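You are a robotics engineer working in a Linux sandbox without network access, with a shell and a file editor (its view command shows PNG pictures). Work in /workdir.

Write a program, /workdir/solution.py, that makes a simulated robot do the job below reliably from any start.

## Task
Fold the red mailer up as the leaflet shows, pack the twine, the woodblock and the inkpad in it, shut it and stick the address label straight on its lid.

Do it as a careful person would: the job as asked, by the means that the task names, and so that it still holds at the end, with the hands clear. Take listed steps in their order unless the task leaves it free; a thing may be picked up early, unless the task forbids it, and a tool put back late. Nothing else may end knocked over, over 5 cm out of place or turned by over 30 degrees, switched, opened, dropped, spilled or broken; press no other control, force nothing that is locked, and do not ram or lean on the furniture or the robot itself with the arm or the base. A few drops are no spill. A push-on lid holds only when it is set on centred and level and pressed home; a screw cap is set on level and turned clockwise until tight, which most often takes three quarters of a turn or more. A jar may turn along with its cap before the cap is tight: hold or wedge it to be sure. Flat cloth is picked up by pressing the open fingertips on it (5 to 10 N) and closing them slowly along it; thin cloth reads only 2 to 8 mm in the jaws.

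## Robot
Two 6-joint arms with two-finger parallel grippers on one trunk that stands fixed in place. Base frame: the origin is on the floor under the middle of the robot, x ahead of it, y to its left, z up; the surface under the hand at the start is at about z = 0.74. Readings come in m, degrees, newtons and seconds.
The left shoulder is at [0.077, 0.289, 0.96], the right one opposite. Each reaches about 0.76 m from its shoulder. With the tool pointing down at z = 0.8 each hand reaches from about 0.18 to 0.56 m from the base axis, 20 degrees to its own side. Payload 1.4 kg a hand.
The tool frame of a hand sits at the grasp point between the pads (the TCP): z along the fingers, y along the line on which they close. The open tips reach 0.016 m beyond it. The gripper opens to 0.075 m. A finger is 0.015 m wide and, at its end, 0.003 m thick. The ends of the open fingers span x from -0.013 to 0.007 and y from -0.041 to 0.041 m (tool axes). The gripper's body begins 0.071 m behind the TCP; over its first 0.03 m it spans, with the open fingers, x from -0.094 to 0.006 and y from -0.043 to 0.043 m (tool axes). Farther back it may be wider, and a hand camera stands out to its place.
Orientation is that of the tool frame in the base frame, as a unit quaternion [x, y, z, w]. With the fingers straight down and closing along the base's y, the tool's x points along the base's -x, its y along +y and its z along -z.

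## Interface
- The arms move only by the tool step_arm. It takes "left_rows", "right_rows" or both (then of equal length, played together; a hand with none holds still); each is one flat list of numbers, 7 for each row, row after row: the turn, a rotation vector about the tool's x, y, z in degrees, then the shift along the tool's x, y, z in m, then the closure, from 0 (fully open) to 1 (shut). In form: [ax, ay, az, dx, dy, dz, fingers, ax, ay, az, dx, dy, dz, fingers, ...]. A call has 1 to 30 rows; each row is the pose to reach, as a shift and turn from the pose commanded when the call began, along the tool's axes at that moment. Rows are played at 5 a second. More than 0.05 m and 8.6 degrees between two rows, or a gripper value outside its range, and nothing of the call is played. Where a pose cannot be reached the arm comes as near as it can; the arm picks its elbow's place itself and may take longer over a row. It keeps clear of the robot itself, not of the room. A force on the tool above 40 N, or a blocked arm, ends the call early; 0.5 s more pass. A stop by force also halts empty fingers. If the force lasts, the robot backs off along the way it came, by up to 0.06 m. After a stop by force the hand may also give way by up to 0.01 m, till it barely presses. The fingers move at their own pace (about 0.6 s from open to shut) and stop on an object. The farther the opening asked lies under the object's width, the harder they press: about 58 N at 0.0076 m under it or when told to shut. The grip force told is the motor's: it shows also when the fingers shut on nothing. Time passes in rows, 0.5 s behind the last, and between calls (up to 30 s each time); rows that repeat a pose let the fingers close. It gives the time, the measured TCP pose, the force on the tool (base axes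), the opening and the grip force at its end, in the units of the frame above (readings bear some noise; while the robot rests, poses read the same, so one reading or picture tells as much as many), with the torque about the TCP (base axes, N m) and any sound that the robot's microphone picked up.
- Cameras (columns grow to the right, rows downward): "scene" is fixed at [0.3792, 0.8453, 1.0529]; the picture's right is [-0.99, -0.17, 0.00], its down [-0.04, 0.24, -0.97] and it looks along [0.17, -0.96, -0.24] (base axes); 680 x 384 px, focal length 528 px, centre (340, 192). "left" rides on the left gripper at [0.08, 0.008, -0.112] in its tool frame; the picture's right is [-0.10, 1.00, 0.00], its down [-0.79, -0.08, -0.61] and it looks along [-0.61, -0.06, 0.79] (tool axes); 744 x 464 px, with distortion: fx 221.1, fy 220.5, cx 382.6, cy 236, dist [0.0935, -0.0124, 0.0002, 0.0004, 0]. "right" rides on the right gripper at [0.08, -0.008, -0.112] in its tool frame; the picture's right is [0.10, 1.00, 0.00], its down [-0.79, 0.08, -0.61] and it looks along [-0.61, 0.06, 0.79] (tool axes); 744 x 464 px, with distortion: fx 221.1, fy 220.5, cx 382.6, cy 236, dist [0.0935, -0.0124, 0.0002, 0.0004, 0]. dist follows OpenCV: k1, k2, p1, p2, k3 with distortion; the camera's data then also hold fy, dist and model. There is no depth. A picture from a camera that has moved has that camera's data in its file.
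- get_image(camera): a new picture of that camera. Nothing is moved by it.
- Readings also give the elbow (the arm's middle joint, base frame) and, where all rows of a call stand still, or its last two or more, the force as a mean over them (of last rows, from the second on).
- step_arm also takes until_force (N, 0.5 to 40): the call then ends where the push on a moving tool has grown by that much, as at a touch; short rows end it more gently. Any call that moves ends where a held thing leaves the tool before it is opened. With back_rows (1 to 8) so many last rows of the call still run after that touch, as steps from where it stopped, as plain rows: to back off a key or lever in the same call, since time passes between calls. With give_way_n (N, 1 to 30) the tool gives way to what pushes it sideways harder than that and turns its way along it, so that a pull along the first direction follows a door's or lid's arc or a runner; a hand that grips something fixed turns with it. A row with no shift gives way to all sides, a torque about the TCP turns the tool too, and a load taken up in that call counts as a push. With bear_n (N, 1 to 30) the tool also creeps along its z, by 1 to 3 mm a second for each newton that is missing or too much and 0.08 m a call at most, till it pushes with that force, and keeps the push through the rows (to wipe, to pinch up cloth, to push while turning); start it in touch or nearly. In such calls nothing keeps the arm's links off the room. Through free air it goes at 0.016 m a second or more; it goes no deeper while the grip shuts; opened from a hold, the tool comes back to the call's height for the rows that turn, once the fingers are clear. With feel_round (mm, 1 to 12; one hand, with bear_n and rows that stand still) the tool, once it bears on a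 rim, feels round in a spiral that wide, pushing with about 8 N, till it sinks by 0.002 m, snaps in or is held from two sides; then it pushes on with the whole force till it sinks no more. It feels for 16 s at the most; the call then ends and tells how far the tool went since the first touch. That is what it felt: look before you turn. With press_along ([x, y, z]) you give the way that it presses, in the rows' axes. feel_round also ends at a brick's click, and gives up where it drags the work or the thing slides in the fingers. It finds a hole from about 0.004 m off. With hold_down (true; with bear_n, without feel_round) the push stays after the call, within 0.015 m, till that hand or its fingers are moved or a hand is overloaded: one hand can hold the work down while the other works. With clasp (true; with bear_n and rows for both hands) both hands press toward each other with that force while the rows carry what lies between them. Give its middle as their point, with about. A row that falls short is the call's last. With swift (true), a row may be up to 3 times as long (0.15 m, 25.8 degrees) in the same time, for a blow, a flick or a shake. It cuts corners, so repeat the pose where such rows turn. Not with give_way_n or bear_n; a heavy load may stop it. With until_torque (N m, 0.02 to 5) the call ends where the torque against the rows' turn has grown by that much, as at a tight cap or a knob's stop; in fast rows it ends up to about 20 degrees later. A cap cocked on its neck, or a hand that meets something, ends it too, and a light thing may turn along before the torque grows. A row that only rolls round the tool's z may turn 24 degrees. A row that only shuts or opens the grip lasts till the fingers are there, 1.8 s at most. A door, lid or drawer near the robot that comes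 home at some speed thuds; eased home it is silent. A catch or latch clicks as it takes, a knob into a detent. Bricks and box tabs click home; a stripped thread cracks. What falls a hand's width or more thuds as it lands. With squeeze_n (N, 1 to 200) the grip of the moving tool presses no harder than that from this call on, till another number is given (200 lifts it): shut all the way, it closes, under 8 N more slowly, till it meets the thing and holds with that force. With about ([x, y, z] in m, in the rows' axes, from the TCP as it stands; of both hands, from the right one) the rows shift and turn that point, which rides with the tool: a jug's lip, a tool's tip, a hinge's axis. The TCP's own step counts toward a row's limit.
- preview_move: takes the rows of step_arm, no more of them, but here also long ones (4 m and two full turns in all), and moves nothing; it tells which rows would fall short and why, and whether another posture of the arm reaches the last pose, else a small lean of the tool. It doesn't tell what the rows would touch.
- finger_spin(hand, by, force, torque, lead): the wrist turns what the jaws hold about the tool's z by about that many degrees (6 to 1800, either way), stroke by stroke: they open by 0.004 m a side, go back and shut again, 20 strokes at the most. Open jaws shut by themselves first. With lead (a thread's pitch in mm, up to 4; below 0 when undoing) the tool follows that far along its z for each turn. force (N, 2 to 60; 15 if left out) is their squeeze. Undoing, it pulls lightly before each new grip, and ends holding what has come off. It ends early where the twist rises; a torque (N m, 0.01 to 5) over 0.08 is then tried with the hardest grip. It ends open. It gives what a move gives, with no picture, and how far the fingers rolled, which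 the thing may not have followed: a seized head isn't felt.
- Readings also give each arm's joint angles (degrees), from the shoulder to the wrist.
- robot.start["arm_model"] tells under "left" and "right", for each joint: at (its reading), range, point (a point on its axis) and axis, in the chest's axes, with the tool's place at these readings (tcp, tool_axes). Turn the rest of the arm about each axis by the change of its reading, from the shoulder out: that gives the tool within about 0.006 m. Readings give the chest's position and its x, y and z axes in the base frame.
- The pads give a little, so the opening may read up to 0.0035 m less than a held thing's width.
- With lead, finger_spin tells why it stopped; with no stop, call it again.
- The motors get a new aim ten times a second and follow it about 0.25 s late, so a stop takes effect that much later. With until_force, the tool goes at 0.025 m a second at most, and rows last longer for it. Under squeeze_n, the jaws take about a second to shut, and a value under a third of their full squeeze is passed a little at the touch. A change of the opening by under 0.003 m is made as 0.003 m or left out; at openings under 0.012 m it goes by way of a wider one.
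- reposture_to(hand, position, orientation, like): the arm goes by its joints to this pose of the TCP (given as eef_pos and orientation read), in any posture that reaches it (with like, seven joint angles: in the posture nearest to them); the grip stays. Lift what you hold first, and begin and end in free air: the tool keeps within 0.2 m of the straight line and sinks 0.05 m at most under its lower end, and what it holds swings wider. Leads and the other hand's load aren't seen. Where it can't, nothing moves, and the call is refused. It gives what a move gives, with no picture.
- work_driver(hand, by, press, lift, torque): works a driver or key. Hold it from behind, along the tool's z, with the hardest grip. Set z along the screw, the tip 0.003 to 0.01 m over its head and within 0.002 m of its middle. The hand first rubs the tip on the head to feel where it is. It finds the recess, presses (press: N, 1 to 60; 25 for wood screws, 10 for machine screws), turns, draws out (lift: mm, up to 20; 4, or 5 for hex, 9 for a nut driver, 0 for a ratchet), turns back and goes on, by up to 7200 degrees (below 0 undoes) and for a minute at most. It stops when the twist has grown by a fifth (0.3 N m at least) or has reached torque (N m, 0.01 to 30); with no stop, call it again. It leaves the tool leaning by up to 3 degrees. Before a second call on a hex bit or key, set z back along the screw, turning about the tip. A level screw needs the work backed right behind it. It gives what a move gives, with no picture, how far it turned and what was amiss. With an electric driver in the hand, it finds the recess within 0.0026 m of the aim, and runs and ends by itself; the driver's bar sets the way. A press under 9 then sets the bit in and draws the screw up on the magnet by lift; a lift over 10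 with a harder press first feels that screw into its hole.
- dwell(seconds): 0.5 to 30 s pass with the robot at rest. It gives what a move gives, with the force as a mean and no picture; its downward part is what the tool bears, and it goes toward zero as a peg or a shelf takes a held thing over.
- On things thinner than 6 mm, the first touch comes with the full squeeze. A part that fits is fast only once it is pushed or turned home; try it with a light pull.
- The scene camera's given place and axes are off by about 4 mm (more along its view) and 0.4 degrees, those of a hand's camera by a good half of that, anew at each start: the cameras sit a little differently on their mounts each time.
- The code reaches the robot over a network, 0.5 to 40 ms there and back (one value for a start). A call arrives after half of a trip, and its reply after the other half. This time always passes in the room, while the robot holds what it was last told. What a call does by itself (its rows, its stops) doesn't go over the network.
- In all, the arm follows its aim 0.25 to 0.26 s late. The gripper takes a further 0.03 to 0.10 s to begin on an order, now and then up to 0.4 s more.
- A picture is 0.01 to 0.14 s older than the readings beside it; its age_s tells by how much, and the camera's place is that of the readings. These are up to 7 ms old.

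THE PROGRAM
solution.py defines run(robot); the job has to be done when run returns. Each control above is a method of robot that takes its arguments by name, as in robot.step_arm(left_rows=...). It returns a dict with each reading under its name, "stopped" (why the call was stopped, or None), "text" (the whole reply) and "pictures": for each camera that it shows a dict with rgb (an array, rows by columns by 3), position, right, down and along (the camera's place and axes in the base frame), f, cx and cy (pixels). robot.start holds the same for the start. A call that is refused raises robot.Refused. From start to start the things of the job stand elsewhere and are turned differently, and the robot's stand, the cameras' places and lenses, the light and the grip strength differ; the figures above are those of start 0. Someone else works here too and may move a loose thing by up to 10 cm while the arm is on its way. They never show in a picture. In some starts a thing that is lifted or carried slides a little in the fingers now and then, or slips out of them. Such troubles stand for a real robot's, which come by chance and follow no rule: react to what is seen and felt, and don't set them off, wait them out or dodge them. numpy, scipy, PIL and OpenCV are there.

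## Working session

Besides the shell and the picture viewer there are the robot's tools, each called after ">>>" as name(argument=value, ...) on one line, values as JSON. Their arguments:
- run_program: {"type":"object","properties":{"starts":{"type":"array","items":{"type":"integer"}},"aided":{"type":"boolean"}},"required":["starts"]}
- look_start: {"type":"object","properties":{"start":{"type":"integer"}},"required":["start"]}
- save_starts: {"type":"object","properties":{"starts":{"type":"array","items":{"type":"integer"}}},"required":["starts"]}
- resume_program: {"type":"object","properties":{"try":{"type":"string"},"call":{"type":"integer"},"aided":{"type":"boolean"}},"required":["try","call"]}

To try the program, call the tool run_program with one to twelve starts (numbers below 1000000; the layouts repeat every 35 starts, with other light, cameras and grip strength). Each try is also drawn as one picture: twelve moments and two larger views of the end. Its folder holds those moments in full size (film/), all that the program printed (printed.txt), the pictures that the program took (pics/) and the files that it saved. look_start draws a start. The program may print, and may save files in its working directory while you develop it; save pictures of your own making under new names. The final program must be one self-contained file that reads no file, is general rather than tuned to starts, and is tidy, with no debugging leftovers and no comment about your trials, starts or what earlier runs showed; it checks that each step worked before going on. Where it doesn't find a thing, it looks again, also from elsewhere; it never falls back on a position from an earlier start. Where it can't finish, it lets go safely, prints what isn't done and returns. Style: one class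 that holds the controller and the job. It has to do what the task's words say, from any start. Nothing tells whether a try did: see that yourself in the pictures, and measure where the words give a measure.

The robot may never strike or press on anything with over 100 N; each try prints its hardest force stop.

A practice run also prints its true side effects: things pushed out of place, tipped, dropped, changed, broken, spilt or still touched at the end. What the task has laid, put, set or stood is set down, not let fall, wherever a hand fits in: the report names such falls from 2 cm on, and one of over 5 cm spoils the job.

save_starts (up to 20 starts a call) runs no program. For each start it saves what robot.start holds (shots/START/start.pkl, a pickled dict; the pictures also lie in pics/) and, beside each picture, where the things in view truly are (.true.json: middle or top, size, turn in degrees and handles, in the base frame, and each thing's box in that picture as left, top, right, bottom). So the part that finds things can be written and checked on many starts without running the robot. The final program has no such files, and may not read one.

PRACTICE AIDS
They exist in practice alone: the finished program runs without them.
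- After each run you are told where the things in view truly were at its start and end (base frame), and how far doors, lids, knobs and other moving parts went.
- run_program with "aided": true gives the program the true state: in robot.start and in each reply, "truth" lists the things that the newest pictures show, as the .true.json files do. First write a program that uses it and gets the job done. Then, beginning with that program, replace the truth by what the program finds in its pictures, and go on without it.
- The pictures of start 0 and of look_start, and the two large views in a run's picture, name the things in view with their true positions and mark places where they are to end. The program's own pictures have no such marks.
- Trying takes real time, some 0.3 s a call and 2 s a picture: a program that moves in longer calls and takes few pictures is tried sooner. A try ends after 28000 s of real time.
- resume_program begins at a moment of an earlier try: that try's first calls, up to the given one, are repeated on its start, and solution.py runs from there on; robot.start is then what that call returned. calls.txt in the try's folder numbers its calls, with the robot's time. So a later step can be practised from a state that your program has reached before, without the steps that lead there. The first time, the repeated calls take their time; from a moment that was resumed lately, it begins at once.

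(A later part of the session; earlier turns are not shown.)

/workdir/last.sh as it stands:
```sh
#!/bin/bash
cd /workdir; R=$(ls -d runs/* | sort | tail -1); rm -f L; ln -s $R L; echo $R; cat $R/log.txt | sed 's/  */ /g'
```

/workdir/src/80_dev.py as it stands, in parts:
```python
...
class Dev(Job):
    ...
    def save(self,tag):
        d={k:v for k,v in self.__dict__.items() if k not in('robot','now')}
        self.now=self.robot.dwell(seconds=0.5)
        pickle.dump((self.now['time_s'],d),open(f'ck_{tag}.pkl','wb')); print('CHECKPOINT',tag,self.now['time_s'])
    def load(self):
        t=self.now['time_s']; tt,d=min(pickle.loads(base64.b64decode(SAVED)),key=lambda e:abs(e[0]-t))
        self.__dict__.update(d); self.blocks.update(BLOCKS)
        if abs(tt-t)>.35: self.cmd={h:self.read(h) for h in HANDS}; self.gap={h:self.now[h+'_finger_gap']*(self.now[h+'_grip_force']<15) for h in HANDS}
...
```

```bash
cd /workdir && cat src/10_core.py
```

```text
class Job:
    def __init__(self, robot):
        self.robot = robot
        self.now = robot.start
        self.cmd = {hand: self.read(hand) for hand in HANDS}
        self.gap = dict.fromkeys(HANDS, OPEN)
        self.mirror = 1
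        self.blocks = {"trunk": TRUNK}
        self.x = np.r_[ARM_USUAL, ARM_USUAL, np.zeros(12 + len(CREASES))]
        self.cov = np.diag(np.r_[ARM_SPREAD, ARM_SPREAD, [0.4] * 3, [4, 4, 8], [0.1] * (6 + len(CREASES))] ** 2)

    # ------------------------------------------------------------------ moving

    def read(self, hand):
        return pose(self.now[f"{hand}_eef_pos"], Rotation.from_quat(self.now[f"{hand}_orientation"]).as_matrix())

    def real(self, hand, reading):
        """The fingertips' real pose for a tool pose as the motors have it."""
        return true_tool(hand, self.x[PART[hand]], arm_angles(hand, reading)[0]) @ pose(TIP)

    def as_read(self, hand, tip):
        """The tool pose that the motors must have for the fingertips to be at a real pose."""
        reading = tip @ pose(-TIP)
        for _ in range(3):
            q = arm_angles(hand, reading)[0]
            reading = tip @ pose(-TIP) @ inv(true_tool(hand, self.x[PART[hand]], q)) @ arm_chain(hand, q)[2]
        return reading

    def tip(self, hand):
        return self.real(hand, self.read(hand))

    def aim(self, hand):
        return self.real(hand, self.cmd[hand])

    def pushing(self, hand, tip, force, point=None):
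        """Where to aim the fingertips so that the soft joints leave them at a pose, pushing with a force."""
        q = arm_angles(hand, self.as_read(hand, tip))[0]
        points, axes, _ = arm_chain(hand, q)
        torques = (axes * np.cross((tip[:3, 3] if point is None else point) - points, force)).sum(1)
        return self.real(hand, arm_chain(hand, q + torques / STIFFNESS)[2])

    def ahead(self, hand, tip):
        """Where to aim the fingertips so that they get to a pose if they trail their aim as they do now."""
        lag = self.aim(hand)[:3, 3] - self.tip(hand)[:3, 3]
        return pose(lag * min(1.0, 0.022 / (np.linalg.norm(lag) + 1e-9))) @ tip

    def margin(self, hand, tip):
        return arm_angles(hand, self.as_read(hand, tip))[1]

    def rows_to(self, hand, stations, speed):
        """Rows (motor pose, gap) through stations: fingertip poses, or (pose, gap) pairs."""
        rows, last, gap = [], self.cmd[hand], self.gap[hand]
        for station in stations:
            tip, new_gap = station if isinstance(station, tuple) else (station, gap)
            goal = last if tip is None else self.as_read(hand, tip)
            step = inv(last) @ goal
            count = int(max(np.linalg.norm(step[:3, 3]) * 5 / speed, np.linalg.norm(turn_of(step)) / 8.3)) + 1
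            rows += [(blend(last, goal, t), gap + t * (new_gap - gap)) for t in np.arange(1, count + 1) / count]
            last, gap = goal, new_gap
        if min(arm_angles(hand, T)[1] for T, _ in rows) < min(0.5, arm_angles(hand, self.cmd[hand])[1] - 0.2):
            raise Trouble(f"the {hand} arm cannot reach that far")
        return rows

    def play(self, paths, speed=0.24, **options):
        """Move hands through their stations together. Returns whether all of it was played."""
        rows = {hand: self.rows_to(hand, stations, speed) for hand, stations in paths.items()}
        length = max(map(len, rows.values()))
        for first in range(0, length, 30):
            flat, begin, piece = {}, dict(self.cmd), {}
            for hand, own in rows.items():
                piece[hand] = [own[min(i, len(own) - 1)] for i in range(first, min(first + 30, length))]
                steps = [(inv(begin[hand]) @ T, gap) for T, gap in piece[hand]]
                flat[f"{hand}_rows"] = [float(v) for D, gap in steps
                                        for v in (*turn_of(D), *D[:3, 3], np.clip(1 - gap / OPEN, 0, 1))]
            self.now = self.robot.step_arm(**flat, **options)
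            for hand in rows:
                self.cmd[hand], self.gap[hand] = piece[hand][-1]
            if self.now["stopped"] or "out of reach" in self.now["text"]:
                self.cmd = {hand: self.read(hand) for hand in HANDS}
                return False
        return True

    def move(self, hand, *stations, **options):
        return self.play({hand: stations}, **options)

    def fingers(self, hand, gap, **options):
        self.move(hand, (None, gap), None, **options)

    def wait(self, seconds):
        self.now = self.robot.dwell(seconds=seconds)

    def gaps(self, hand, balls):
        """For each obstacle, its distance from each of an arm's balls."""
        other = OTHER[hand]
        gaps = {name: block_gap(balls, *block) for name, block in self.blocks.items()}
        gaps.update({name: panel_gap(balls, name, T) for name, T in panel_frames(self.box(), self.angles()).items()})
        gaps["arm"] = ball_gap(balls, arm_balls(other, self.tip(other), self.gap[other]))
        gaps["table"] = balls[..., 2] - balls[..., 3] - TABLE
        return gaps

    def clearance(self, hand, tips, gap):
        balls = np.array([arm_balls(hand, tip, gap) for tip in tips])
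        return np.min(list(self.gaps(hand, balls).values()), axis=0).min(1)

    def route(self, hand, goal, gap):
        """Fingertip poses along a short way to a goal that keeps clear of all that is known."""
        ends = [self.aim(hand), goal]
        first, last = (arm_angles(hand, T @ pose(-TIP))[0] for T in ends)
        at_ends = self.clearance(hand, ends, gap)

        def trace(*knots):
            steps = [a + t * (b - a) for a, b in zip(knots, knots[1:])
                     for t in np.linspace(0, 1, int(np.abs((b - a) * JOINT_LEVER).sum() / 2) + 2)[1:]]
            tips = np.array([arm_chain(hand, q)[2] @ pose(TIP) for q in steps])
            needed = np.min([np.minimum(c + 0.15 * np.linalg.norm(tips[:, :3, 3] - T[:3, 3], axis=1), 0.025)
                             for c, T in zip(at_ends, ends)], axis=0)
            return tips if (self.clearance(hand, tips, gap) > needed - 0.003).all() else None

        rng = np.random.default_rng(0)
        ways = [[first, last]]
        for spread in np.linspace(0.03, 1, 700):
            shares = np.sort(rng.uniform(-0.2, 1.2, rng.integers(1, 3))).clip(0, 1)
            vias = [first + t * (last - first) + spread * rng.normal([0, -20, 0, 0, 0, 0], 25) for t in shares]
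            ways.append([first, *np.clip(vias, Q_LOW + [9, 9, 30, 9, 9, 9], Q_HIGH - 9), last])
        for knots in sorted(ways, key=lambda way: np.linalg.norm(np.diff(way, axis=0) * JOINT_LEVER, axis=1).sum()):
            if len(knots) == 2 or self.clearance(hand, [arm_chain(hand, q)[2] @ pose(TIP) for q in knots[1:-1]],
                                                 gap).min() > min(*at_ends, 0.025):
                tips = trace(*knots)
                if tips is not None:
                    return [*tips[1:-1:2], goal]
        raise Trouble(f"there is no free way for the {hand} hand")

    def go(self, hand, goal, gap=0.0):
        """Travel through free air."""
        self.move(hand, *[(tip, gap) for tip in self.route(hand, goal, max(gap, self.gap[hand]))])

    def press(self, hand, tip, force=18.0):
        """Set the shut fingertips on the card and bear down on it."""
        self.go(hand, raised(tip, 0.012))
        self.move(hand, raised(tip, -0.002), None, self.pushing(hand, tip, -force * UP), speed=0.05)

    # ------------------------------------------------------------------ seeing

    def view(self, camera, picture=None):
        view = make_view(picture or self.robot.get_image(camera=camera)["pictures"][camera])
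        view.update(camera=camera, given=view["pose"])
        if camera in HANDS:
            view["q"] = arm_angles(camera, self.read(camera))[0]
            view["gap"] = self.now[f"{camera}_finger_gap"]
        view["pose"] = self.camera_pose(view, self.x)
        return view

    @staticmethod
    def camera_pose(view, x):
        e = x[PART[view["camera"]]]
        if view["camera"] == "scene":
            return view["given"] @ pose(e[3:] / 1000, turned(e[:3]))
        mount = camera_mount(view["camera"]) @ pose(e[9:12] / 1000, turned(e[6:9]))
        return true_tool(view["camera"], e, view["q"]) @ mount

    def box(self, x=None):
        """The mailer's frame: the middle of its base, halfway through the card."""
        e = (self.x if x is None else x)[PART["box"]]
        return pose(e[3:] / 1000, turned([e[0], e[1], 0]) @ rot("z", e[2]))

    def angles(self, x=None):
        return dict(zip(CREASES, (self.x if x is None else x)[56:]))

    def forget(self, index, spread, value=None):
        self.cov[index, :] = self.cov[:, index] = 0
        self.cov[index, index] = spread ** 2
        if value is not None:
            self.x[index] = value

    def expect(self, crease, angle, spread):
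        self.forget(CREASE_AT[crease], spread, angle)

    def box_moved(self, mm, degrees, place=None):
        """Widen the doubt about where the mailer lies, around a new place (x, y, yaw) if one is given."""
        if place is not None:
            self.x[PART["box"]] = 0, 0, place[2], 1000 * place[0], 1000 * place[1], 1000 * (TABLE + CARD / 2)
        for index, spread in zip(range(50, 56), (0.05, 0.05, degrees, mm, mm, 0.1)):
            self.forget(index, spread)

    def find_edges(self, view, frames, reach):
        """Match the model's outline with the picture. Gives samples, their room points, found pixels, normals."""
        eye = view["pose"][:3, 3]
        T = np.array([frames[name] for name in EDGE_PANEL])
        middle = np.einsum("nij,nj->ni", T[:, :3, :3], EDGE_POINT) + T[:, :3, 3]
        out, face = np.einsum("nij,nj->ni", T[:, :3, :3], EDGE_NORMAL), T[:, :3, 2]
        along = np.cross(face, out)
        aside = unit(np.cross(along, middle - eye))
        aside *= np.sign((aside * out).sum(1))[:, None]
        points = middle + face * CARD / 2 * np.sign((aside * face).sum(1))[:, None]
        pixel = np.linalg.norm(points - eye, axis=1)[:, None] / view["focal"][0]
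        free = (first_hit(frames, eye, points + aside * pixel * np.array([0.7, 3.5])[:, None, None])[0] < 0).all(0)
        at = project(view, points)
        tangent = unit(project(view, points + 0.001 * along) - at)
        normal = np.c_[tangent[:, 1], -tangent[:, 0]]
        normal *= np.sign(((project(view, points + 0.001 * aside) - at) * normal).sum(1))[:, None]
        steps = np.arange(-reach - 3, reach + 3.01, 0.5)
        strip = sample(view["rgb"], at[:, None] + steps[:, None] * normal[:, None])
        other = (redness(strip) < 0.22) & (strip[..., 1] > 75)
        level = strip[..., 1] - 0.5 * strip[..., 0]
        rise = (level[:, 7:-5] - level[:, 5:-7]) * (is_card(strip)[:, :-12] & other[:, 12:])
        best, each = rise.argmax(1), np.arange(len(at))
        good = free & (rise[each, best] > 3) & (best > 0) & (best < rise.shape[1] - 1)
        slopes = np.diff(level)[each[:, None], best[:, None] + np.arange(3, 9)].clip(0) + 1e-6
        shift = steps[best + 6] + 0.5 * (slopes @ np.arange(-2.5, 3)) / slopes.sum(1)
        return np.flatnonzero(good), points[good], (at + shift[:, None] * normal)[good], normal[good]

    def edge_equations(self, view, x, reach):
        """Misses of the model's outline in a picture (pixels), and how they change with the estimate."""
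        view["pose"] = camera = self.camera_pose(view, x)
        frames = panel_frames(self.box(x), self.angles(x))
        found, points, pixels, normals = self.find_edges(view, frames, reach)
        at = project(view, points)
        slope = np.stack([((project(view, points + 1e-4 * d) - at) * normals).sum(1) / 1e-4 for d in np.eye(3)], 1)
        J = np.zeros((len(found), len(x)))
        part = PART[view["camera"]]
        for k in range(part.start, part.stop):
            nudged = self.camera_pose(view, x + 0.01 * (np.arange(len(x)) == k))
            J[:, k] = ((apply(camera @ inv(nudged), points) - points) * slope).sum(1) / 0.01
        J[:, 50:53] = np.radians(np.cross(points - frames["base"][:3, 3], slope))
        J[:, 53:56] = slope / 1000
        for name in CREASES:
            _, hinge, axis, _ = PANELS[name]
            carried = np.isin(EDGE_PANEL[found], [n for n in CREASES if name in lineage(n)])
            swing = np.cross(frames[name][:3, :3] @ axis, points - apply(frames[name], hinge))
            J[:, CREASE_AT[name]] = carried * np.radians((swing * slope).sum(1))
        trust = np.where(EDGE_CUT[found], 1.0, 0.5)
        return np.nan_to_num(((pixels - at) * normals).sum(1) * trust), np.nan_to_num(J * trust[:, None])

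    def fit(self, views, reach=12):
        """Update the estimate with pictures of the mailer. Returns how many edge points agree with it."""
        prior, x = np.linalg.inv(self.cov), self.x.copy()
        for span in [r for r in (32, 32, 20, 12, 12, 7, 4, 3, 3) if r <= reach]:
            misses, J = map(np.concatenate, zip(*(self.edge_equations(view, x, span) for view in views)))
            scale = max(0.6, span / 5)
            weights = 1 / (scale ** 2 + misses ** 2) / 4
            information = prior + J.T @ (weights[:, None] * J)
            x += np.linalg.solve(information, J.T @ (weights * misses) + prior @ (self.x - x))
        self.x, self.cov = x, np.linalg.inv(information)
        for view in views:
            view["pose"] = self.camera_pose(view, x)
        return int((np.abs(misses) < 1).sum())

    def look(self, *cameras, reach=12):
        views = [self.view(camera) for camera in cameras]
        self.fit(views, reach)
        return views

    def at(self, point, heading=0.0, lean=0.0, tilt=0.0, frame=None):
        """A fingertip pose from mailer coordinates in mm, mirrored left to right if the work is."""
        if self.mirror < 0:
            heading, tilt = 180 - heading, -tilt
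        frame = self.box() if frame is None else frame
        return frame @ pose(np.multiply(point, [self.mirror, 1, 1]) / 1000, hand_axes(heading, lean, tilt))

    def lid(self, back, angle):
        """The lid's frame: the middle of its crease, z along the lid, y out of its outer face."""
        return panel_frames(self.box(), {"back": back, "lid": angle})["lid"] @ pose([0, 0.114, 0], rot("x", -90))

    def way(self, vector):
        """A direction or force from mailer axes, mirrored likewise."""
        return self.box()[:3, :3] @ np.multiply(vector, [self.mirror, 1, 1])
```

```bash
cd /workdir && cat src/30_fold.py src/80_dev.py src/81_cal.py; cat exp/e23.py; cat tools/dry.py tools/opt.py
```

```text
    # ------------------------------------------------------------------ folding

    def pry(self, hand, edge, heading, inward, bear=18, push=9, rolls=(7, 14, 21)):
        """Bend a flat flap up far enough for a finger to get under it.

        One finger bears on the card behind the crease, the other grips the flap's edge, and the hand rolls over
        the first. inward is 1 if the card lies to the left of the heading, else -1."""
        rim = self.at([*edge, 0], heading)
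        side = inward * self.mirror
        into = side * rim[:3, 1]

        def station(spot, gap, roll, push=0.0, bear=0.0):
            tip = pose(spot, rim[:3, :3] @ rot("x", side * roll)) @ pose([0, -side * gap / 2, 0])
            return self.pushing(hand, tip, push * into - bear * UP, spot)

        spot = rim[:3, 3] + 0.071 * into + CARD / 2 * UP
        self.go(hand, station(spot + 0.02 * UP, OPEN, -2.8), OPEN)
        self.move(hand, station(spot + 0.004 * UP, OPEN, -2.8), None)
        self.move(hand, station(spot - 0.003 * UP, OPEN, -4), None, station(spot, OPEN, -4, 0, bear),
                  (station(spot, 0.071, -4, push, bear), 0.069), (station(spot, 0.069, -3.5, push, bear), 0.0635), speed=0.05)
        self.say('sq', hands=[hand])
        for roll in rolls:
            width = self.now[f"{hand}_finger_gap"] - 0.001
            spot[:2] = apply(self.tip(hand), [0, side * width / 2, 0])[:2]
            self.move(hand, (station(spot, width, roll, push, bear), width - 0.004), speed=0.04)
            self.say('roll', hands=[hand])
        self.wait(3)
        self.say('held', hands=[hand])
        self.move(hand, (station(spot - 0.002 * UP, OPEN, roll), OPEN), None, station(spot + 0.02 * UP, OPEN, 16))
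        self.say('pried', hands=[hand])

    def behind(self, wall, x, angle, radius, tilt, off=3):
        """Fingertips behind the front (-1) or back (1) wall when it stands at an angle."""
        c, s = cos_sin(angle)
        return self.at([x, wall * (56.5 + radius * c + off * s), radius * s - off * c], 0, 0, -wall * tilt)

    def fold_ear(self, hand, wall):
        """Sweep an ear in, well past square so that it springs back to square."""
        name = f"{'right' if self.mirror > 0 else 'left'} {wall} ear"
        y, leaning = 1 if wall == "back" else -1, self.angles()[wall]
        strokes = {
            "front": [(angle, radius, 47, 20, 135, 25, 15) for angle, radius in
                      ((-24, 42), (20, 42), (55, 40), (90, 36), (120, 35), (140, 35), (154, 35))],
            "back": [(-14, 46, 44, 20, 100, 45, 39), (20, 46, 44, 20, 98, 45, 39), (55, 47, 42, 20, 95, 46, 33),
                     (90, 46, 36, 18, 95, 45, 25), (120, 44, 16, 10, 95, 43, 18), (145, 44, 13, 8, 95, 42, 12),
                     (170, 42, 13, 8, 95, 42, 9)],
        }[wall]

        def station(angle, radius, height, depth, *orientation):
            frame = inv(self.box()) @ panel_frames(self.box(), {wall: leaning if angle < 0 else 88, name: angle})[name]
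            point = np.array([self.mirror * (85 + radius), y * (56.5 + height), -11]) / 1000
            tip = self.at(1000 * apply(frame, point) * [self.mirror, 1, 1], *orientation) @ pose([0, 0, depth / 1000])
            return self.pushing(hand, tip, (angle > 0) * 2 * (self.box() @ frame)[:3, 2])

        stations = [station(*stroke) for stroke in strokes]
        self.go(hand, stations[0] @ pose([0, 0, -0.04]))
        self.move(hand, *stations, speed=0.08)
        self.say('ear', hands=[hand])
        self.wait(3)
        self.move(hand, *stations[-2:1:-1], stations[2] @ pose([0, 0, -0.05]), speed=0.12)
        self.say('free')
        self.expect(name, 88, 8)

    def roll_side(self, hand):
        """Raise a side wall, roll it over the ears and squeeze its tabs into their slots."""
        holder, side = OTHER[hand], "right" if self.mirror > 0 else "left"

        def station(x, z, gap, tilt, y=0.0, lean=30.0):
            """The tip of the finger that is nearer the middle of the box is at x, z."""
            return self.at([x, y, z], 90, lean, tilt) @ pose([0, -self.mirror * gap / 2000, 0]), gap / 1000

        def behind(centre, radius, angle):
            return np.add(centre, radius * cos_sin(angle) + 3 * cos_sin(angle - 90))

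        self.go(hand, *station(228, 14, 0, 45, -25, 10))
        level, edge = self.aim(holder), self.at([-88, 0, 0])[:3, 3]
        self.move(holder, pose(edge, rot(self.way([0, 1, 0]), -8 * self.mirror)) @ pose(-edge) @ self.tip(holder), None)
        self.say('tipped')
        self.move(hand, station(222, 8, 0, 45, -25, 10), station(198, 8, 0, 45, -25, 10),
                  station(*behind((88, 0), 108, 18), 0, 45, -25, 10), speed=0.1)
        self.move(holder, level, None)
        self.say('under', hands=[hand])
        self.move(hand, *[station(*behind((88, 0), 106, angle), gap, tilt, y, lean) for angle, gap, tilt, y, lean in
                          ((35, 0, 45, -25, 15), (55, 10, 45, -20, 25), (75, 30, 40, -10, 30), (90, 45, 35, 0, 30))], speed=0.1)
        self.say('up', hands=[hand])
        self.move(hand, *[station(*behind((88, 58), 49, angle), gap, tilt) for angle, gap, tilt in
                          ((112, 50, 30), (135, 54, 25), (158, 56, 20), (180, 56, 14))], speed=0.08)
        self.say('r180', hands=[hand])
        for angle, tilt in ((195, 7), (210, 1), (228, -1), (246, -1)):
            x, z = behind((81.5, 58), 43, angle)
            self.move(hand, station(x, z, 90 - x, tilt), speed=0.05)
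            self.say('r%d' % angle, hands=[hand])
        self.move(hand, station(80, 18, 10, 0), speed=0.04)
        self.say('shut', hands=[hand])
        self.fingers(hand, 0.004)
        self.say('squeezed', hands=[hand])
        self.move(hand, (None, 0.035), None)
        self.say('free')
        for part in ("outer", "top", "inner", "front ear", "back ear"):
            self.expect(f"{side} {part}", 90, 1)
import pickle, base64, time, traceback
np.set_printoptions(precision=1, suppress=True, linewidth=220)
TRUE_NAME={'front':'front wall','back':'back wall','lid':'lid','tuck':'tuck flap'}
for _s in ('left','right'):
    TRUE_NAME.update({f'{_s} {a}':f'{_s} {b}' for a,b in {'front ear':'front ear','back ear':'back ear','outer':'outer wall','top':'wall top','inner':'inner wall','wing':'lid wing'}.items()})
SHORT={n:(n if ' ' not in n else n[0].upper()+n.split(' ',1)[1].replace('front ear','fe').replace('back ear','be')) for n in TRUE_NAME}
def draw_model(view, frames, sc=1):
    im=np.ascontiguousarray(view['rgb'].clip(0,255).astype(np.uint8)[:,:,::-1])
    if sc!=1: im=cv2.resize(im,None,fx=sc,fy=sc,interpolation=cv2.INTER_CUBIC)
    P=np.array([apply(frames[n],p) for n,p in zip(EDGE_PANEL,EDGE_POINT)])
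    vis=first_hit(frames,view['pose'][:3,3],P)[1]>0.97
    for u in project(view,P[vis]):
        if np.isfinite(u).all() and abs(u).max()<3000: cv2.circle(im,tuple((((u+.5)*sc-.5)*16).astype(int)),12,(255,255,0),-1,cv2.LINE_AA,4)
    return im
class Dev(Job):
    warn=False; n=0; verbose=False; calls0=0
    def truth(self,o=None):
        T={t['name']:t for t in (o or self.now).get('truth',[])}
        return T
    def snap(self,tag,*cams):
        ang={};m=None;views=[]
        for c in cams or ('scene',):
            o=self.robot.get_image(camera=c);T=self.truth(o);v=self.view(c,o['pictures'][c]);views.append(v)
            ang.update({n:T['red mailer '+t]['now'] for n,t in TRUE_NAME.items() if 'red mailer '+t in T}); m=T.get('red mailer',m)
            self.n+=1; cv2.imwrite(f's{self.n:03d}_{tag}_{c}.jpg',o['pictures'][c]['rgb'][:,:,::-1],[1,93])
        self.say(tag,ang,m); return views
    def true_angles(self):
        T=self.truth(); return {n:T['red mailer '+t]['now'] for n,t in TRUE_NAME.items() if 'red mailer '+t in T}
    def say(self,tag,ang=None,m=None,hands=()):
        if ang is None: ang=self.true_angles(); m=self.truth().get('red mailer')
        s=' '.join('%s %.1f'%(SHORT[n],a) for n,a in ang.items() if abs(a-SHOWN.get(n,0))>.7); SHOWN.update({n:a for n,a in ang.items() if abs(a-SHOWN.get(n,0))>.7})
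        s+=''.join(' %s?'%SHORT[n] for n in WATCH if n not in ang)
        hs=''.join(' | %s %s F%s g%.1f/%.0f'%(h[0],1000*(inv(self.box())@self.tip(h))[:3,3],np.array(self.now[h+'_contact_force'])@self.box()[:3,:3],1000*self.now[h+'_finger_gap'],self.now[h+'_grip_force']) for h in hands)
        b=m and (*m['centre'],m['yaw'],m['tilt']); nb=b!=getattr(self,'lastb',None); self.lastb=b
        print('[%.0f]'%self.now['time_s'],tag,':',s,'| box %s'%(b,) if nb else '',hs)
    def play(self,paths,*a,**k):
        for h,st in paths.items():
            B=np.array([arm_balls(h,self.real(h,T),g) for T,g in self.rows_to(h,st,k.get('speed',.24))]); B=B[:,B[0,:,3]>.0115]
            near={n:round(1000*g.min()) for n,g in self.gaps(h,B).items() if g.min()<(0 if n in PANELS else .004)}
            if near and self.warn: print('   CLOSE[%.0f]'%self.now['time_s'],h[0],near,[f'{f.name}:{f.lineno}' for f in traceback.extract_stack()[-4:-1] if f.name not in('move','play')][-1:])
        r=super().play(paths,*a,**k)
        for h in HANDS: REC.append((h,h in paths,arm_angles(h,self.cmd[h])[0],arm_angles(h,self.read(h))[0],self.now[h+'_contact_force'],self.now[h+'_moment']))
        extra=[l for l in self.now['text'].split('\n') if not l.startswith(('left_','right_','chest','time_s')) and 'joints allow' not in l and 'stops so far' not in l]
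        if extra: print('   !![%.0f]'%self.now['time_s'],' / '.join(extra)[:260])
        return r
    def est(self): print('   est',self.x[52:55],' '.join('%s %.0f'%(SHORT[n],a) for n,a in self.angles().items() if abs(a)>1.5))
    def sync(self,*cams):
        m=self.truth()['red mailer']; self.box_moved(1,.5,(*m['centre'][:2],m['yaw']))
        for n,a in self.true_angles().items(): self.expect(n,a,.5)
        if cams: self.look(*cams,reach=4)
    def save(self,tag):
        d={k:v for k,v in self.__dict__.items() if k not in('robot','now')}
        self.now=self.robot.dwell(seconds=0.5)
        pickle.dump((self.now['time_s'],d),open(f'ck_{tag}.pkl','wb')); print('CHECKPOINT',tag,self.now['time_s'])
    def load(self):
        t=self.now['time_s']; tt,d=min(pickle.loads(base64.b64decode(SAVED)),key=lambda e:abs(e[0]-t))
        self.__dict__.update(d); self.blocks.update(BLOCKS)
        if abs(tt-t)>.35: self.cmd={h:self.read(h) for h in HANDS}; self.gap={h:self.now[h+'_finger_gap']*(self.now[h+'_grip_force']<15) for h in HANDS}
def run(robot):
    j=Dev(robot); t0=time.time(); j.blocks.update(BLOCKS)
    if robot.start['time_s']>0.5: j.load()
    try: experiment(j)
    except Exception as e: print('EXC',repr(e),[f'{f.name}: {f.line[:70]}' for f in traceback.extract_tb(e.__traceback__)[1:] if f.name not in ('move','play','rows_to')][-3:])
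    pickle.dump(REC,open('rec.pkl','wb'))
    print('real %.0f'%(time.time()-t0))
    sys.stdout=_out; open('log.txt','w').write(_log.getvalue()); print(_log.getvalue()[-TAIL:])
WATCH=[];SHOWN={};REC=[];BLOCKS={}
def feeder(x,y,yaw): BLOCKS['feeder']=(pose([x,y,.7775],rot('z',yaw))@pose([0,.031,0]),np.array([.06,.072,.038]))
import sys,io
_out=sys.stdout;_log=sys.stdout=io.StringIO(); TAIL=300
def park(h): return pose([0.27,0.36*SIDE[h],0.93],hand_axes(-40*SIDE[h]))
def calib(j):
    m=j.truth()['red mailer']; j.box_moved(10,3,(*m['centre'][:2],m['yaw']))
    j.fit([j.view(c,p) for c,p in j.robot.start['pictures'].items()],32)
    c=np.array([.385,0,.7415])
    for h in HANDS:
        s=SIDE[h]
        j.move(OTHER[h],park(OTHER[h]))
        for dx,dy,z,head,lean,tilt in [(0,.07,.12,-60,15,0),(.08,.2,.09,-100,5,-15),(-.02,.16,.09,-80,40,10),(.1,.05,.05,-40,35,0),(.05,0,.05,0,15,-20),(-.05,0,.04,-45,-10,0),(0,.02,.04,-110,20,25),(-.03,.12,.09,-10,0,15)]:
            T=pose(c+[dx,s*dy,z],hand_axes(s*head,lean,s*tilt))
            j.move(h,T,None); a=j.tip(h); n=j.fit([j.view(h)],20)
    print('cal',j.x[50:56],m['centre'],m['yaw'])
TAIL=1
feeder(.517,-.427,-65)
def experiment(j):
    at=j.at; L,R='left','right'; j.mirror=1
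    lab=pose([.517,-.427,.815],rot('z',-65))
    j.go(R,at([0,-70,25],180,0,-45,lab),.03); j.snap('a',R)
    print([t for t in j.now['truth'] if 'label' in t['name']])
    j.move(R,at([0,-32,-3],180,0,-45,lab)@pose([0,-.008,0]),None,speed=.05); j.snap('b',R,'scene')
    j.save('near')
    j.move(R,(at([0,-30,1],180,0,-45,lab),0),None,None,None,speed=.05); j.say('grip',hands=[R]); j.snap('c',R,'scene')
    for y,z in ((-24,15),(-10,35),(10,60),(10,100)):
        j.move(R,at([0,y,z],180,0,-45,lab),None,speed=.04); j.say('peel',hands=[R]); j.snap('d',R,'scene')
        print([(t['centre'],t['yaw'],t['tilt']) for t in j.now['truth'] if t['name']=='address label'])
    j.save('label')
"""Kinematic dry run of solution.py (no pictures): reach and self collision only."""
import sys,pickle,numpy as np,base64
G={'__name__':'sol'}; exec(compile(open('/workdir/solution.py').read(),'/workdir/solution.py','exec'),G); sys.stdout=G['_out']
class R:
    def __init__(s): s.start=pickle.load(open('/workdir/shots/25/start.pkl','rb')); s.t=0
    def step_arm(s,**k):
        s.t+=len(k.get('left_rows') or k.get('right_rows'))/35+.5; return dict(s.start,time_s=s.t,text='time_s')
    def dwell(s,seconds): return dict(s.start,time_s=s.t)
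D=G['Dev'];j=D(R()); S=pickle.loads(base64.b64decode(G['SAVED']))
if S: j.robot.t,d=S[0]; j.__dict__.update(d)
j.blocks.update(G['BLOCKS']); D.warn=True
D.truth=lambda s,o=None:{'red mailer':dict(centre=[.436,0,.741],yaw=-109)};D.view=lambda *a:0
D.read=lambda s,h:s.cmd[h]; D.sync=D.snap=D.look=D.say=D.save=D.fit=lambda *a,**k:[]
import traceback,collections
D.true_angles=lambda s:collections.defaultdict(lambda:45.)
_rt=G['Job'].rows_to
def rt(s,h,st,sp):
    try: return _rt(s,h,st,sp)
    except G['Trouble']:
        T=[x[0] if isinstance(x,tuple) else x for x in st]; T=[t for t in T if t is not None]
        msg='REACH %s %s %s'%(h,[(G['arm_angles'](h,s.as_read(h,t))[0].round()) for t in T],[f.line for f in traceback.extract_stack() if f.name not in('move','play','rt','<module>','<dictcomp>')][-1][:70])
        if msg!=getattr(s,'lastmsg',0): print(msg)
        s.lastmsg=msg
        return [(s.as_read(h,T[-1]) if T else s.cmd[h],s.gap[h])]
G['Job'].rows_to=rt
G['experiment'](j); print('dry ok',j.robot.t)
"""offline helpers: from tools.opt import *"""
import glob,sys,pickle,numpy as np,os
src=''.join(open(f).read() for f in sorted(glob.glob('/workdir/src/*.py')) if os.path.basename(f)[0] not in '89')
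exec(src,globals()); np.set_printoptions(precision=1,suppress=True,linewidth=200)
class _R: start=pickle.load(open('/workdir/shots/25/start.pkl','rb'))
class Off(Job):
    def read(s,h): return s.cmd[h] if hasattr(s,"cmd") else Job.read(s,h)
    def real(s,h,T): return T@pose(TIP)
    def as_read(s,h,T): return T@pose(-TIP)
    def put(s,h,T,g=0): s.cmd[h]=T@pose(-TIP); s.gap[h]=g
    def near(s,h,T,g=0,skip=(),n=3):
        B=arm_balls(h,T,g); big=B[:,3]>.0115
        G={k:1000*(v[big] if k in skip or k=='table' else v).min() for k,v in s.gaps(h,B).items()}
        G['reach']=s.margin(h,T)*1.5
        return sorted(((round(float(v),1),k) for k,v in G.items()))[:n]
j=Off(_R())
def search(f,x0,sd,n=300,seed=0):
    rng=np.random.default_rng(seed); x=np.array(x0,float); b=f(x)
    for i in range(n):
        y=x+rng.normal(size=len(x))*sd*(1-.85*i/n)*(rng.random(len(x))<.6); v=f(y)
        if v>b: x,b=y,v
    return x,b
```

>>> resume_program(try="046_start18", call=290, aided=true)

```text
start 18: the program ran to its end; ended at 399 s after 0 calls; force stops 0; side effects: none; picture: runs/047_start18/film.png
truly, at the start (base frame, m): red mailer middle [0.412, -0.105, 0.741], turned -5.0 degrees; twine middle [0.256, 0.166, 0.749], turned -22.0 degrees; red mailer inside top [0.412, -0.101, 0.743], turned -5.0 degrees; woodblock middle [0.309, 0.249, 0.749], turned 77.0 degrees; inkpad middle [0.532, 0.226, 0.749], turned -88.0 degrees; address label middle [0.517, -0.427, 0.815], turned -65.0 degrees; red mailer left lid wing middle [0.328, 0.073, 0.741], turned to 0.0 degrees (shut 90.0, open 0.0); red mailer left front ear middle [0.296, -0.18, 0.741], turned to -0.0 degrees (shut 90.0, open 0.0); red mailer front wall middle [0.405, -0.19,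 0.741], turned to 0.0 degrees (shut 90.0, open 0.0); red mailer lid middle [0.425, 0.064, 0.741], turned to -0.0 degrees (shut 90.0, open 0.0); red mailer left back ear middle [0.309, -0.012, 0.741], turned to 0.0 degrees (shut 90.0, open 0.0); red mailer left outer wall middle [0.295, -0.095, 0.741], turned to -0.0 degrees (shut 90.0, open 0.0); red mailer tuck flap middle [0.432, 0.144, 0.741], turned to -0.0 degrees (shut 90.0, open 0.0); red mailer left wall top middle [0.262, -0.093, 0.741], turned to 0.0 degrees (shut 90.0, open 0.0); red mailer left inner wall middle [0.231, -0.09, 0.741], turned to 0.0 degrees (shut 90.0, open 0.0); red mailer back wall middle [0.419, -0.019, 0.741], turned to -0.0 degrees (shut 90.0, open 0.0)
truly, at the end (base frame, m): red mailer middle [0.39, 0.004, 0.741], turned -101.0 degrees; twine middle [0.256, 0.166, 0.749], turned -22.0 degrees; red mailer inside top [0.394, 0.004, 0.743], turned -101.0 degrees; woodblock middle [0.309, 0.249, 0.749], turned 77.0 degrees; inkpad middle [0.532, 0.226, 0.749], turned -88.0 degrees; address label middle [0.517, -0.427, 0.815], turned -65.0 degrees; red mailer left wall top middle [0.406, 0.088, 0.8], turned to 83.0 degrees (shut 90.0, open 0.0); red mailer left front ear middle [0.374, 0.094, 0.77], turned to 89.5 degrees (shut 90.0, open 0.0); red mailer left outer wall middle [0.406, 0.092, 0.771], turned to 89.6 degrees (shut 90.0, open 0.0); red mailer lid middle [0.391, 0.004, 0.797], turned to 91.2 degrees (shut 90.0, open 0.0); red mailer left inner wall middle [0.405, 0.085, 0.772], turned to 96.2 degrees (shut 90.0, open 0.0); red mailer left lid wing middle [0.404, 0.075, 0.776], turned to 103.3 degrees (shut 90.0, open 0.0); red mailer right wall top middle [0.375, -0.079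, 0.8], turned to 80.3 degrees (shut 90.0, open 0.0); red mailer front wall middle [0.334, 0.015, 0.77], turned to 89.2 degrees (shut 90.0, open 0.0); red mailer tuck flap middle [0.337, 0.014, 0.769], turned to 88.4 degrees (shut 90.0, open 0.0); red mailer right lid wing middle [0.376, -0.072, 0.776], turned to 88.9 degrees (shut 90.0, open 0.0)
truly, parts that move: red mailer left lid wing turns from 90 (shut) to 0 (open) degrees: 0 at the start, 0 to 172 on the way, 103.3 at the end; red mailer left front ear turns from 90 (shut) to 0 (open) degrees: -0 at the start, -0 to 89.5 on the way, 89.5 at the end; red mailer front wall turns from 90 (shut) to 0 (open) degrees: 0 at the start, 0 to 89.5 on the way, 89.2 at the end; red mailer lid turns from 90 (shut) to 0 (open) degrees: -0 at the start, -0 to 91.2 on the way, 91.2 at the end; red mailer left back ear turns from 90 (shut) to 0 (open) degrees: 0 at the start, 0 to 0 on the way, 0 at the end; red mailer left outer wall turns from 90 (shut) to 0 (open) degrees: -0 at the start, -0 to 89.6 on the way, 89.6 at the end; red mailer tuck flap turns from 90 (shut) to 0 (open) degrees: -0 at the start, -2.2 to 111.2 on the way, 88.4 at the end; red mailer left wall top turns from 90 (shut) to 0 (open) degrees: 0 at the start, 0 to 83.1 on the way, 83 at the end
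```

```bash
cd /workdir && ./last.sh; ls L; cat tools/sheet.py
```

```text
runs/047_start18
EXC Trouble('the right arm cannot reach that far') ["experiment: j.go(R,at([0,-70,25],180,0,-45,lab),.03); j.snap('a',R)", 'go: self.move(hand, *[(tip, gap) for tip in self.route(hand, goal, max(gap']
real 1
calls.txt
film
film.png
log.txt
printed.txt
rec.pkl
solution.py
import sys
from PIL import Image, ImageDraw
# usage: sheet.py out cols scale files...
out,cols,sc=sys.argv[1],int(sys.argv[2]),float(sys.argv[3]); fs=sys.argv[4:]
ims=[]
for f in fs:
    crop=None
    if ':' in f: f,c=f.split(':'); crop=[int(x) for x in c.split(',')]
    m=Image.open(f).convert('RGB')
    if crop: m=m.crop(crop)
    m=m.resize((int(m.width*sc),int(m.height*sc)),Image.LANCZOS)
    ImageDraw.Draw(m).text((3,3),f.split('/')[-1],fill=(0,255,0))
    ims.append(m)
w=max(m.width for m in ims);h=max(m.height for m in ims)
W=Image.new('RGB',(w*cols,h*((len(ims)+cols-1)//cols)))
for i,m in enumerate(ims): W.paste(m,((i%cols)*w,(i//cols)*h))
W.save(out,quality=92)
```

```bash
cd /workdir && python3 tools/summ.py | head -35; cat tools/summ.py; python3 - <<EOF
import json
for t in json.load(open('/workdir/shots/18/pics/000_right.true.json')) if 0 else []: print(t)
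EOF
ls shots/18 shots/18/pics; grep -h -A25 '"address label"' shots/18/pics/*right*.true.json | head -60
```

```text
 0 red  0.47 -0.10  -37|twi  0.67  0.29   90|woo  0.41  0.23  170|ink  0.56  0.28  117|add  0.40 -0.37  -76 0.741 [0.176, 0.113, 0.003] [0.38 0.85 1.05]
 1 red  0.52 -0.02   70|twi  0.35  0.20 -174|woo  0.51  0.26  132|ink  0.31  0.29  155|add  0.38 -0.31 -119 0.741 [0.176, 0.113, 0.003] [0.21 0.87 1.15]
 2 red  0.36 -0.05  -87|twi  0.53  0.30   71|woo  0.65  0.16 -138|ink  0.42  0.22  -46|add  0.48 -0.29 -107 0.741 [0.176, 0.113, 0.003] [0.27 0.84 1.06]
 3 red  0.36 -0.12  -93|twi  0.27  0.15 -117|woo  0.40  0.21  101|ink  0.56  0.12   58|add  0.49 -0.40  -98 0.741 [0.176, 0.113, 0.003] [ 0.54 -0.95  1.07]
 4 red  0.32 -0.04  -15|twi  0.48  0.33 -108|woo  0.35  0.34 -159|ink  0.57  0.11  -79|add  0.25 -0.39  -96 0.741 [0.176, 0.113, 0.003] [ 0.24 -1.02  1.1 ]
 5 red  0.47 -0.14  129|twi  0.43  0.23  -64|woo  0.54  0.14  140|ink  0.38  0.13  113|add  0.59 -0.44  -78 0.741 [0.176, 0.113, 0.003] [-0.23 -1.12  1.12]
 6 red  0.38 -0.02  124|twi  0.59  0.32  -79|woo  0.35  0.27   63|ink  0.46  0.26 -124|add  0.30 -0.33 -124 0.741 [0.176, 0.113, 0.003] [-0.09 -1.1   1.38]
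 7 red  0.52 -0.20   38|twi  0.71  0.09  -27|woo  0.55  0.24   62|ink  0.65  0.21   66|add  0.68 -0.42 -129 0.741 [0.176, 0.113, 0.003] [-0.   -0.77  1.06]
 8 red  0.47 -0.07 -114|twi  0.41  0.15  -34|woo  0.57  0.28 -128|ink  0.77  0.21  106|add  0.65 -0.36  -66 0.741 [0.176, 0.113, 0.003] [ 0.32 -0.83  1.23]
 9 red  0.55 -0.07  115|twi  0.73  0.19  -88|woo  0.60  0.17   47|ink  0.40  0.17  -62|add  0.44 -0.44 -129 0.741 [0.176, 0.113, 0.003] [-0.01 -0.79  1.22]
10 red  0.48 -0.07 -125|twi  0.46  0.28   -7|woo  0.43  0.14  -48|ink  0.56  0.20   75|add  0.40 -0.32 -127 0.741 [0.176, 0.113, 0.003] [-0.14 -1.01  1.3 ]
11 red  0.48 -0.04  -52|twi  0.27  0.21  -70|woo  0.45  0.23  -10|ink  0.25  0.02   88|add  0.50 -0.40 -128 0.741 [0.176, 0.113, 0.003] [0.03 0.74 1.2 ]
12 red  0.38 -0.04  157|twi  0.50  0.13 -179|woo  0.33  0.23    2|ink  0.48  0.21  -24|add  0.51 -0.40 -116 0.741 [0.176, 0.113, 0.003] [0.13 1.04 1.14]
13 red  0.29 -0.14 -119|twi  0.54 -0.02 -108|woo  0.37  0.11   52|ink  0.44  0.08  -92|add  0.35 -0.44 -123 0.741 [0.176, 0.113, 0.003] [0.27 0.95 1.24]
14 red  0.48 -0.16  -60|twi  0.35  0.14   -9|woo  0.58  0.11  179|ink  0.51  0.10  143|add  0.41 -0.54  -88 0.741 [0.176, 0.113, 0.003] [-0.03 -0.93  1.22]
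15 red  0.33 -0.11  -71|twi  0.54  0.23    7|woo  0.22  0.21  -35|ink  0.41  0.17 -168|add  0.36 -0.44  -98 0.741 [0.176, 0.113, 0.003] [ 0.32 -1.01  1.07]
16 red  0.42 -0.11 -118|twi  0.29  0.22   23|woo  0.37  0.16  -63|ink  0.47  0.18 -129|add  0.56 -0.45  -78 0.741 [0.176, 0.113, 0.003] [ 0.2  -0.93  1.18]
17 red  0.49 -0.11  107|twi  0.34  0.07  -17|woo  0.42  0.19  118|ink  0.58  0.11 -151|add  0.43 -0.41 -119 0.741 [0.176, 0.113, 0.003] [ 0.24 -0.86  1.22]
18 red  0.41 -0.10   -5|twi  0.26  0.17  -22|woo  0.31  0.25   77|ink  0.53  0.23  -88|add  0.52 -0.43  -65 0.741 [0.176, 0.113, 0.003] [ 0.11 -0.91  1.22]
19 red  0.28 -0.03  -83|twi  0.47  0.23   43|woo  0.22  0.26  157|ink  0.59  0.17  124|add  0.44 -0.32  -82 0.741 [0.176, 0.113, 0.003] [0.33 0.8  1.11]
20 red  0.34 -0.21  -93|twi  0.48  0.13 -164|woo  0.26  0.13  -42|ink  0.42  0.07  165|add  0.24 -0.47 -110 0.741 [0.176, 0.113, 0.003] [ 0.09 -1.03  1.08]
21 red  0.37 -0.09   70|twi  0.55  0.15 -103|woo  0.33  0.17   78|ink  0.58  0.23  177|add  0.52 -0.39  -55 0.741 [0.176, 0.113, 0.003] [0.27 0.93 1.07]
22 red  0.47 -0.12   -4|twi  0.61  0.22    1|woo  0.33  0.16  -15|ink  0.36  0.24   68|add  0.46 -0.44  -90 0.741 [0.176, 0.113, 0.003] [-0.01  0.66  1.21]
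23 red  0.37 -0.07 -170|twi  0.34  0.20  -93|woo  0.48  0.18  -18|ink  0.45  0.29  175|add  0.44 -0.41  -72 0.741 [0.176, 0.113, 0.003] [0.04 0.93 1.08]
24 red  0.41  0.14 -126|twi  0.35  0.36 -175|woo  0.44  0.34   27|ink  0.65  0.29  146|add  0.33 -0.22 -119 0.741 [0.176, 0.113, 0.003] [-0.04  0.77  1.27]
25 red  0.44  0.00 -109|twi  0.38  0.25 -106|woo  0.51  0.27    9|ink  0.49  0.34  -96|add  0.41 -0.37  -74 0.741 [0.176, 0.113, 0.003] [ 0.2  -0.81  1.31]
26 red  0.42  0.08  -61|twi  0.22  0.31  142|woo  0.43  0.37   90|ink  0.43  0.29  -20|add  0.51 -0.26  -63 0.741 [0.176, 0.113, 0.003] [ 0.14 -1.17  1.13]
27 red  0.38  0.08 -177|twi  0.58  0.36  -31|woo  0.51  0.27   25|ink  0.39  0.37   90|add  0.35 -0.31  -83 0.741 [0.176, 0.113, 0.003] [-0.03  0.76  1.21]
28 red  0.44 -0.16  -82|twi  0.63  0.04  131|woo  0.48  0.13  166|ink  0.36  0.18 -108|add  0.54 -0.39 -119 0.741 [0.176, 0.113, 0.003] [ 0.23 -0.94  1.29]
29 red  0.41  0.03  -65|twi  0.32  0.32 -155|woo  0.56  0.35 -114|ink  0.40  0.29 -105|add  0.40 -0.34  -68 0.741 [0.176, 0.113, 0.003] [0.18 0.87 1.12]
30 red  0.47 -0.10  160|twi  0.61  0.22  -46|woo  0.30  0.09 -105|ink  0.46  0.08  -74|add  0.60 -0.32  -93 0.741 [0.176, 0.113, 0.003] [ 0.   -1.08  1.29]
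31 red  0.37 -0.04 -108|twi  0.28  0.30  108|woo  0.55  0.12  161|ink  0.64  0.29  -36|add  0.45 -0.35  -50 0.741 [0.176, 0.113, 0.003] [ 0.2  -0.86  1.09]
32 red  0.44 -0.08  -82|twi  0.58  0.24 -139|woo  0.38  0.23  100|ink  0.50  0.16 -128|add  0.56 -0.47  -79 0.741 [0.176, 0.113, 0.003] [0.51 1.28 1.31]
33 red  0.28 -0.24 -103|twi  0.42  0.03   81|woo  0.30  0.05   85|ink  0.48 -0.09 -172|add  0.08 -0.59 -140 0.741 [0.176, 0.113, 0.003] [0.56 0.72 1.14]
34 red  0.52 -0.22  -36|twi  0.47  0.08 -114|woo  0.34  0.05   92|ink  0.40  0.14 -178|add  0.32 -0.52  -77 0.741 [0.176, 0.113, 0.003] [-0.05 -0.95  1.12]
import json,pickle
import numpy as np
P={}
for s in range(35):
    T={}
    for c in ['scene','right','left']:
        d=json.load(open(f'shots/{s}/pics/000_{c}.true.json'))
        for t in d['things']: T[t['name']]=t
    st=pickle.load(open(f'shots/{s}/start.pkl','rb'))
    f=lambda n: '%s %5.2f %5.2f %4d'%(n[:3],*T[n]['centre'][:2],T[n]['yaw']) if n in T else n+' none'
    print('%2d'%s,'|'.join(f(n) for n in ['red mailer','twine','woodblock','inkpad','address label']),T['red mailer']['centre'][2],T['red mailer']['size'],np.round(st['pictures']['scene']['position'],2))
    m=T['red mailer']; a=np.radians(m['yaw']); R=np.array([[np.cos(a),np.sin(a)],[-np.sin(a),np.cos(a)]]); c=np.array(m['centre'][:2])
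    for n,t in T.items():
        if 'moves' in t:
            P.setdefault(n,[]).append(np.r_[R@(t['centre'][:2]-c),R@(t['pivot'][:2]-c),R@t['axis'][:2],R@(t['handles'][0][:2]-c) if 'handles' in t else [0,0],t['now'],t['shut_open'],t['centre'][2],t['pivot'][2]])
np.set_printoptions(precision=4,suppress=True,linewidth=200)
for n in sorted(P): print(n,len(P[n]),np.mean(P[n],0),np.max(np.array(P[n])[:,8]))
shots/18:
pics
start.pkl

shots/18/pics:
000_left.json
000_left.png
000_left.true.json
000_right.json
000_right.png
000_right.true.json
000_scene.json
000_scene.png
000_scene.true.json
{"time_s": 0.0, "things": [{"name": "red mailer", "centre": [0.412, -0.105, 0.741], "size": [0.176, 0.113, 0.003], "yaw": -5.0, "tilt": 0, "foot_top_z": [0.74, 0.743], "box": [393, 124, 501, 239]}, {"name": "twine", "centre": [0.256, 0.166, 0.749], "size": [0.047, 0.047, 0.018], "yaw": -22.0, "tilt": 0, "foot_top_z": [0.74, 0.758], "box": [686, 51, 771, 107]}, {"name": "red mailer inside", "top": [0.412, -0.101, 0.743], "size": [0.132, 0.086], "yaw": -5.0}, {"name": "woodblock", "centre": [0.309, 0.249, 0.749], "size": [0.05, 0.036, 0.018], "yaw": 77.0, "tilt": 0, "foot_top_z": [0.74, 0.758], "box": [713, 113, 796, 159]}, {"name": "inkpad", "centre": [0.532, 0.226, 0.749], "size": [0.034, 0.034, 0.018], "yaw": -88.0, "tilt": 0, "foot_top_z": [0.74, 0.758], "box": [586, 256, 625, 277]}, {"name": "address label", "centre": [0.517, -0.427, 0.815], "size": [0.06, 0.08, 0.0], "yaw": -65.0, "tilt": 0, "foot_top_z": [0.815, 0.816], "box": [183, 233, 248, 282]}, {"name": "red mailer left lid wing", "centre": [0.328, 0.073, 0.741], "handles": [[0.309, 0.086, 0.741]], "moves": "turns", "axis": [0.08, 1.0, 0.0], "pivot": [0.349, 0.069, 0.741], "now": 0.0, "shut_open": [90.0, 0.0], "box": [538, 118, 629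, 167]}, {"name": "red mailer left front ear", "centre": [0.296, -0.18, 0.741], "handles": [[0.276, -0.174, 0.741]], "moves": "turns", "axis": [0.08, 1.0, 0.0], "pivot": [0.32, -0.184, 0.741], "now": -0.0, "shut_open": [90.0, 0.0], "box": [378, 73, 427, 129]}, {"name": "red mailer front wall", "centre": [0.405, -0.19, 0.741], "moves": "turns", "axis": [-1.0, 0.08, 0.0], "pivot": [0.407, -0.161, 0.741], "now": 0.0, "shut_open": [90.0, 0.0], "box": [361, 120, 419, 231]}, {"name": "red mailer lid", "centre": [0.425, 0.064, 0.741], "moves": "turns", "axis": [1.0, -0.08, 0.0], "pivot": [0.421, 0.009, 0.741], "now": -0.0, "shut_open": [90.0, 0.0], "box": [486, 151, 615, 250]}, {"name": "red mailer left back ear", "centre": [0.309, -0.012, 0.741], "handles": [[0.289, -0.014, 0.741]], "moves": "turns", "axis": [0.08, 1.0, 0.0], "pivot": [0.334, -0.012, 0.741], "now": 0.0, "shut_open": [90.0, 0.0], "box": [501, 95, 554, 150]}, {"name": "red mailer left outer wall", "centre": [0.295, -0.095, 0.741], "moves": "turns", "axis": [0.08, 1.0, 0.0], "pivot": [0.324, -0.098, 0.741], "now": -0.0, "shut_open": [90.0, 0.0], "box": [419, 64, 529, 142]}, {"name": "red mailer tuck flap", "centre": [0.432, 0.144, 0.741], "handles": [[0.433, 0.162, 0.741]], "moves": "turns", "axis": [1.0, -0.08, 0.0], "pivot": [0.43, 0.119, 0.741], "now": -0.0, "shut_open": [90.0, 0.0], "box": [547, 168, 640, 250]}, {"name": "red mailer left wall top", "centre": [0.262, -0.093, 0.741], "moves": "turns", "axis": [0.08, 1.0, 0.0], "pivot": [0.266, -0.093, 0.741], "now": 0.0, "shut_open": [90.0, 0.0], "box": [436, 59, 528, 89]}, {"name": "red mailer left inner wall", "centre": [0.231, -0.09, 0.741], "handles": [[0.21, -0.089, 0.741]], "moves": "turns", "axis": [0.08, 1.0, 0.0], "pivot": [0.259, -0.093, 0.741], "now":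 0.0, "shut_open": [90.0, 0.0], "box": [437, -8, 560, 83]}, {"name": "red mailer back wall", "centre": [0.419, -0.019, 0.741], "moves": "turns", "axis": [1.0, -0.08, 0.0], "pivot": [0.416, -0.049, 0.741], "now": -0.0, "shut_open": [90.0, 0.0], "box": [459, 140, 541, 245]}]}
```

```bash
cd /workdir && python3 - <<EOF
import json
from PIL import Image
ims=[]
for s in (18,25,3,1,10,24,15,13):
  for c in ('scene','right'):
    d=json.load(open(f'shots/{s}/pics/000_{c}.true.json'))
    t=[t for t in d['things'] if t['name']=='address label']
    if not t: continue
    l,tp,r,b=t[0]['box']; cx,cy=(l+r)//2,(tp+b)//2
    ims.append(Image.open(f'shots/{s}/pics/000_{c}.png').crop((cx-80,cy-60,cx+80,cy+60)).resize((400,300),Image.LANCZOS))
W=Image.new('RGB',(1600,1200))
for i,m in enumerate(ims[:16]): W.paste(m,((i%4)*400,(i//4)*300))
W.save('view/a.jpg',quality=90)
EOF
```

```text
(no output)
```

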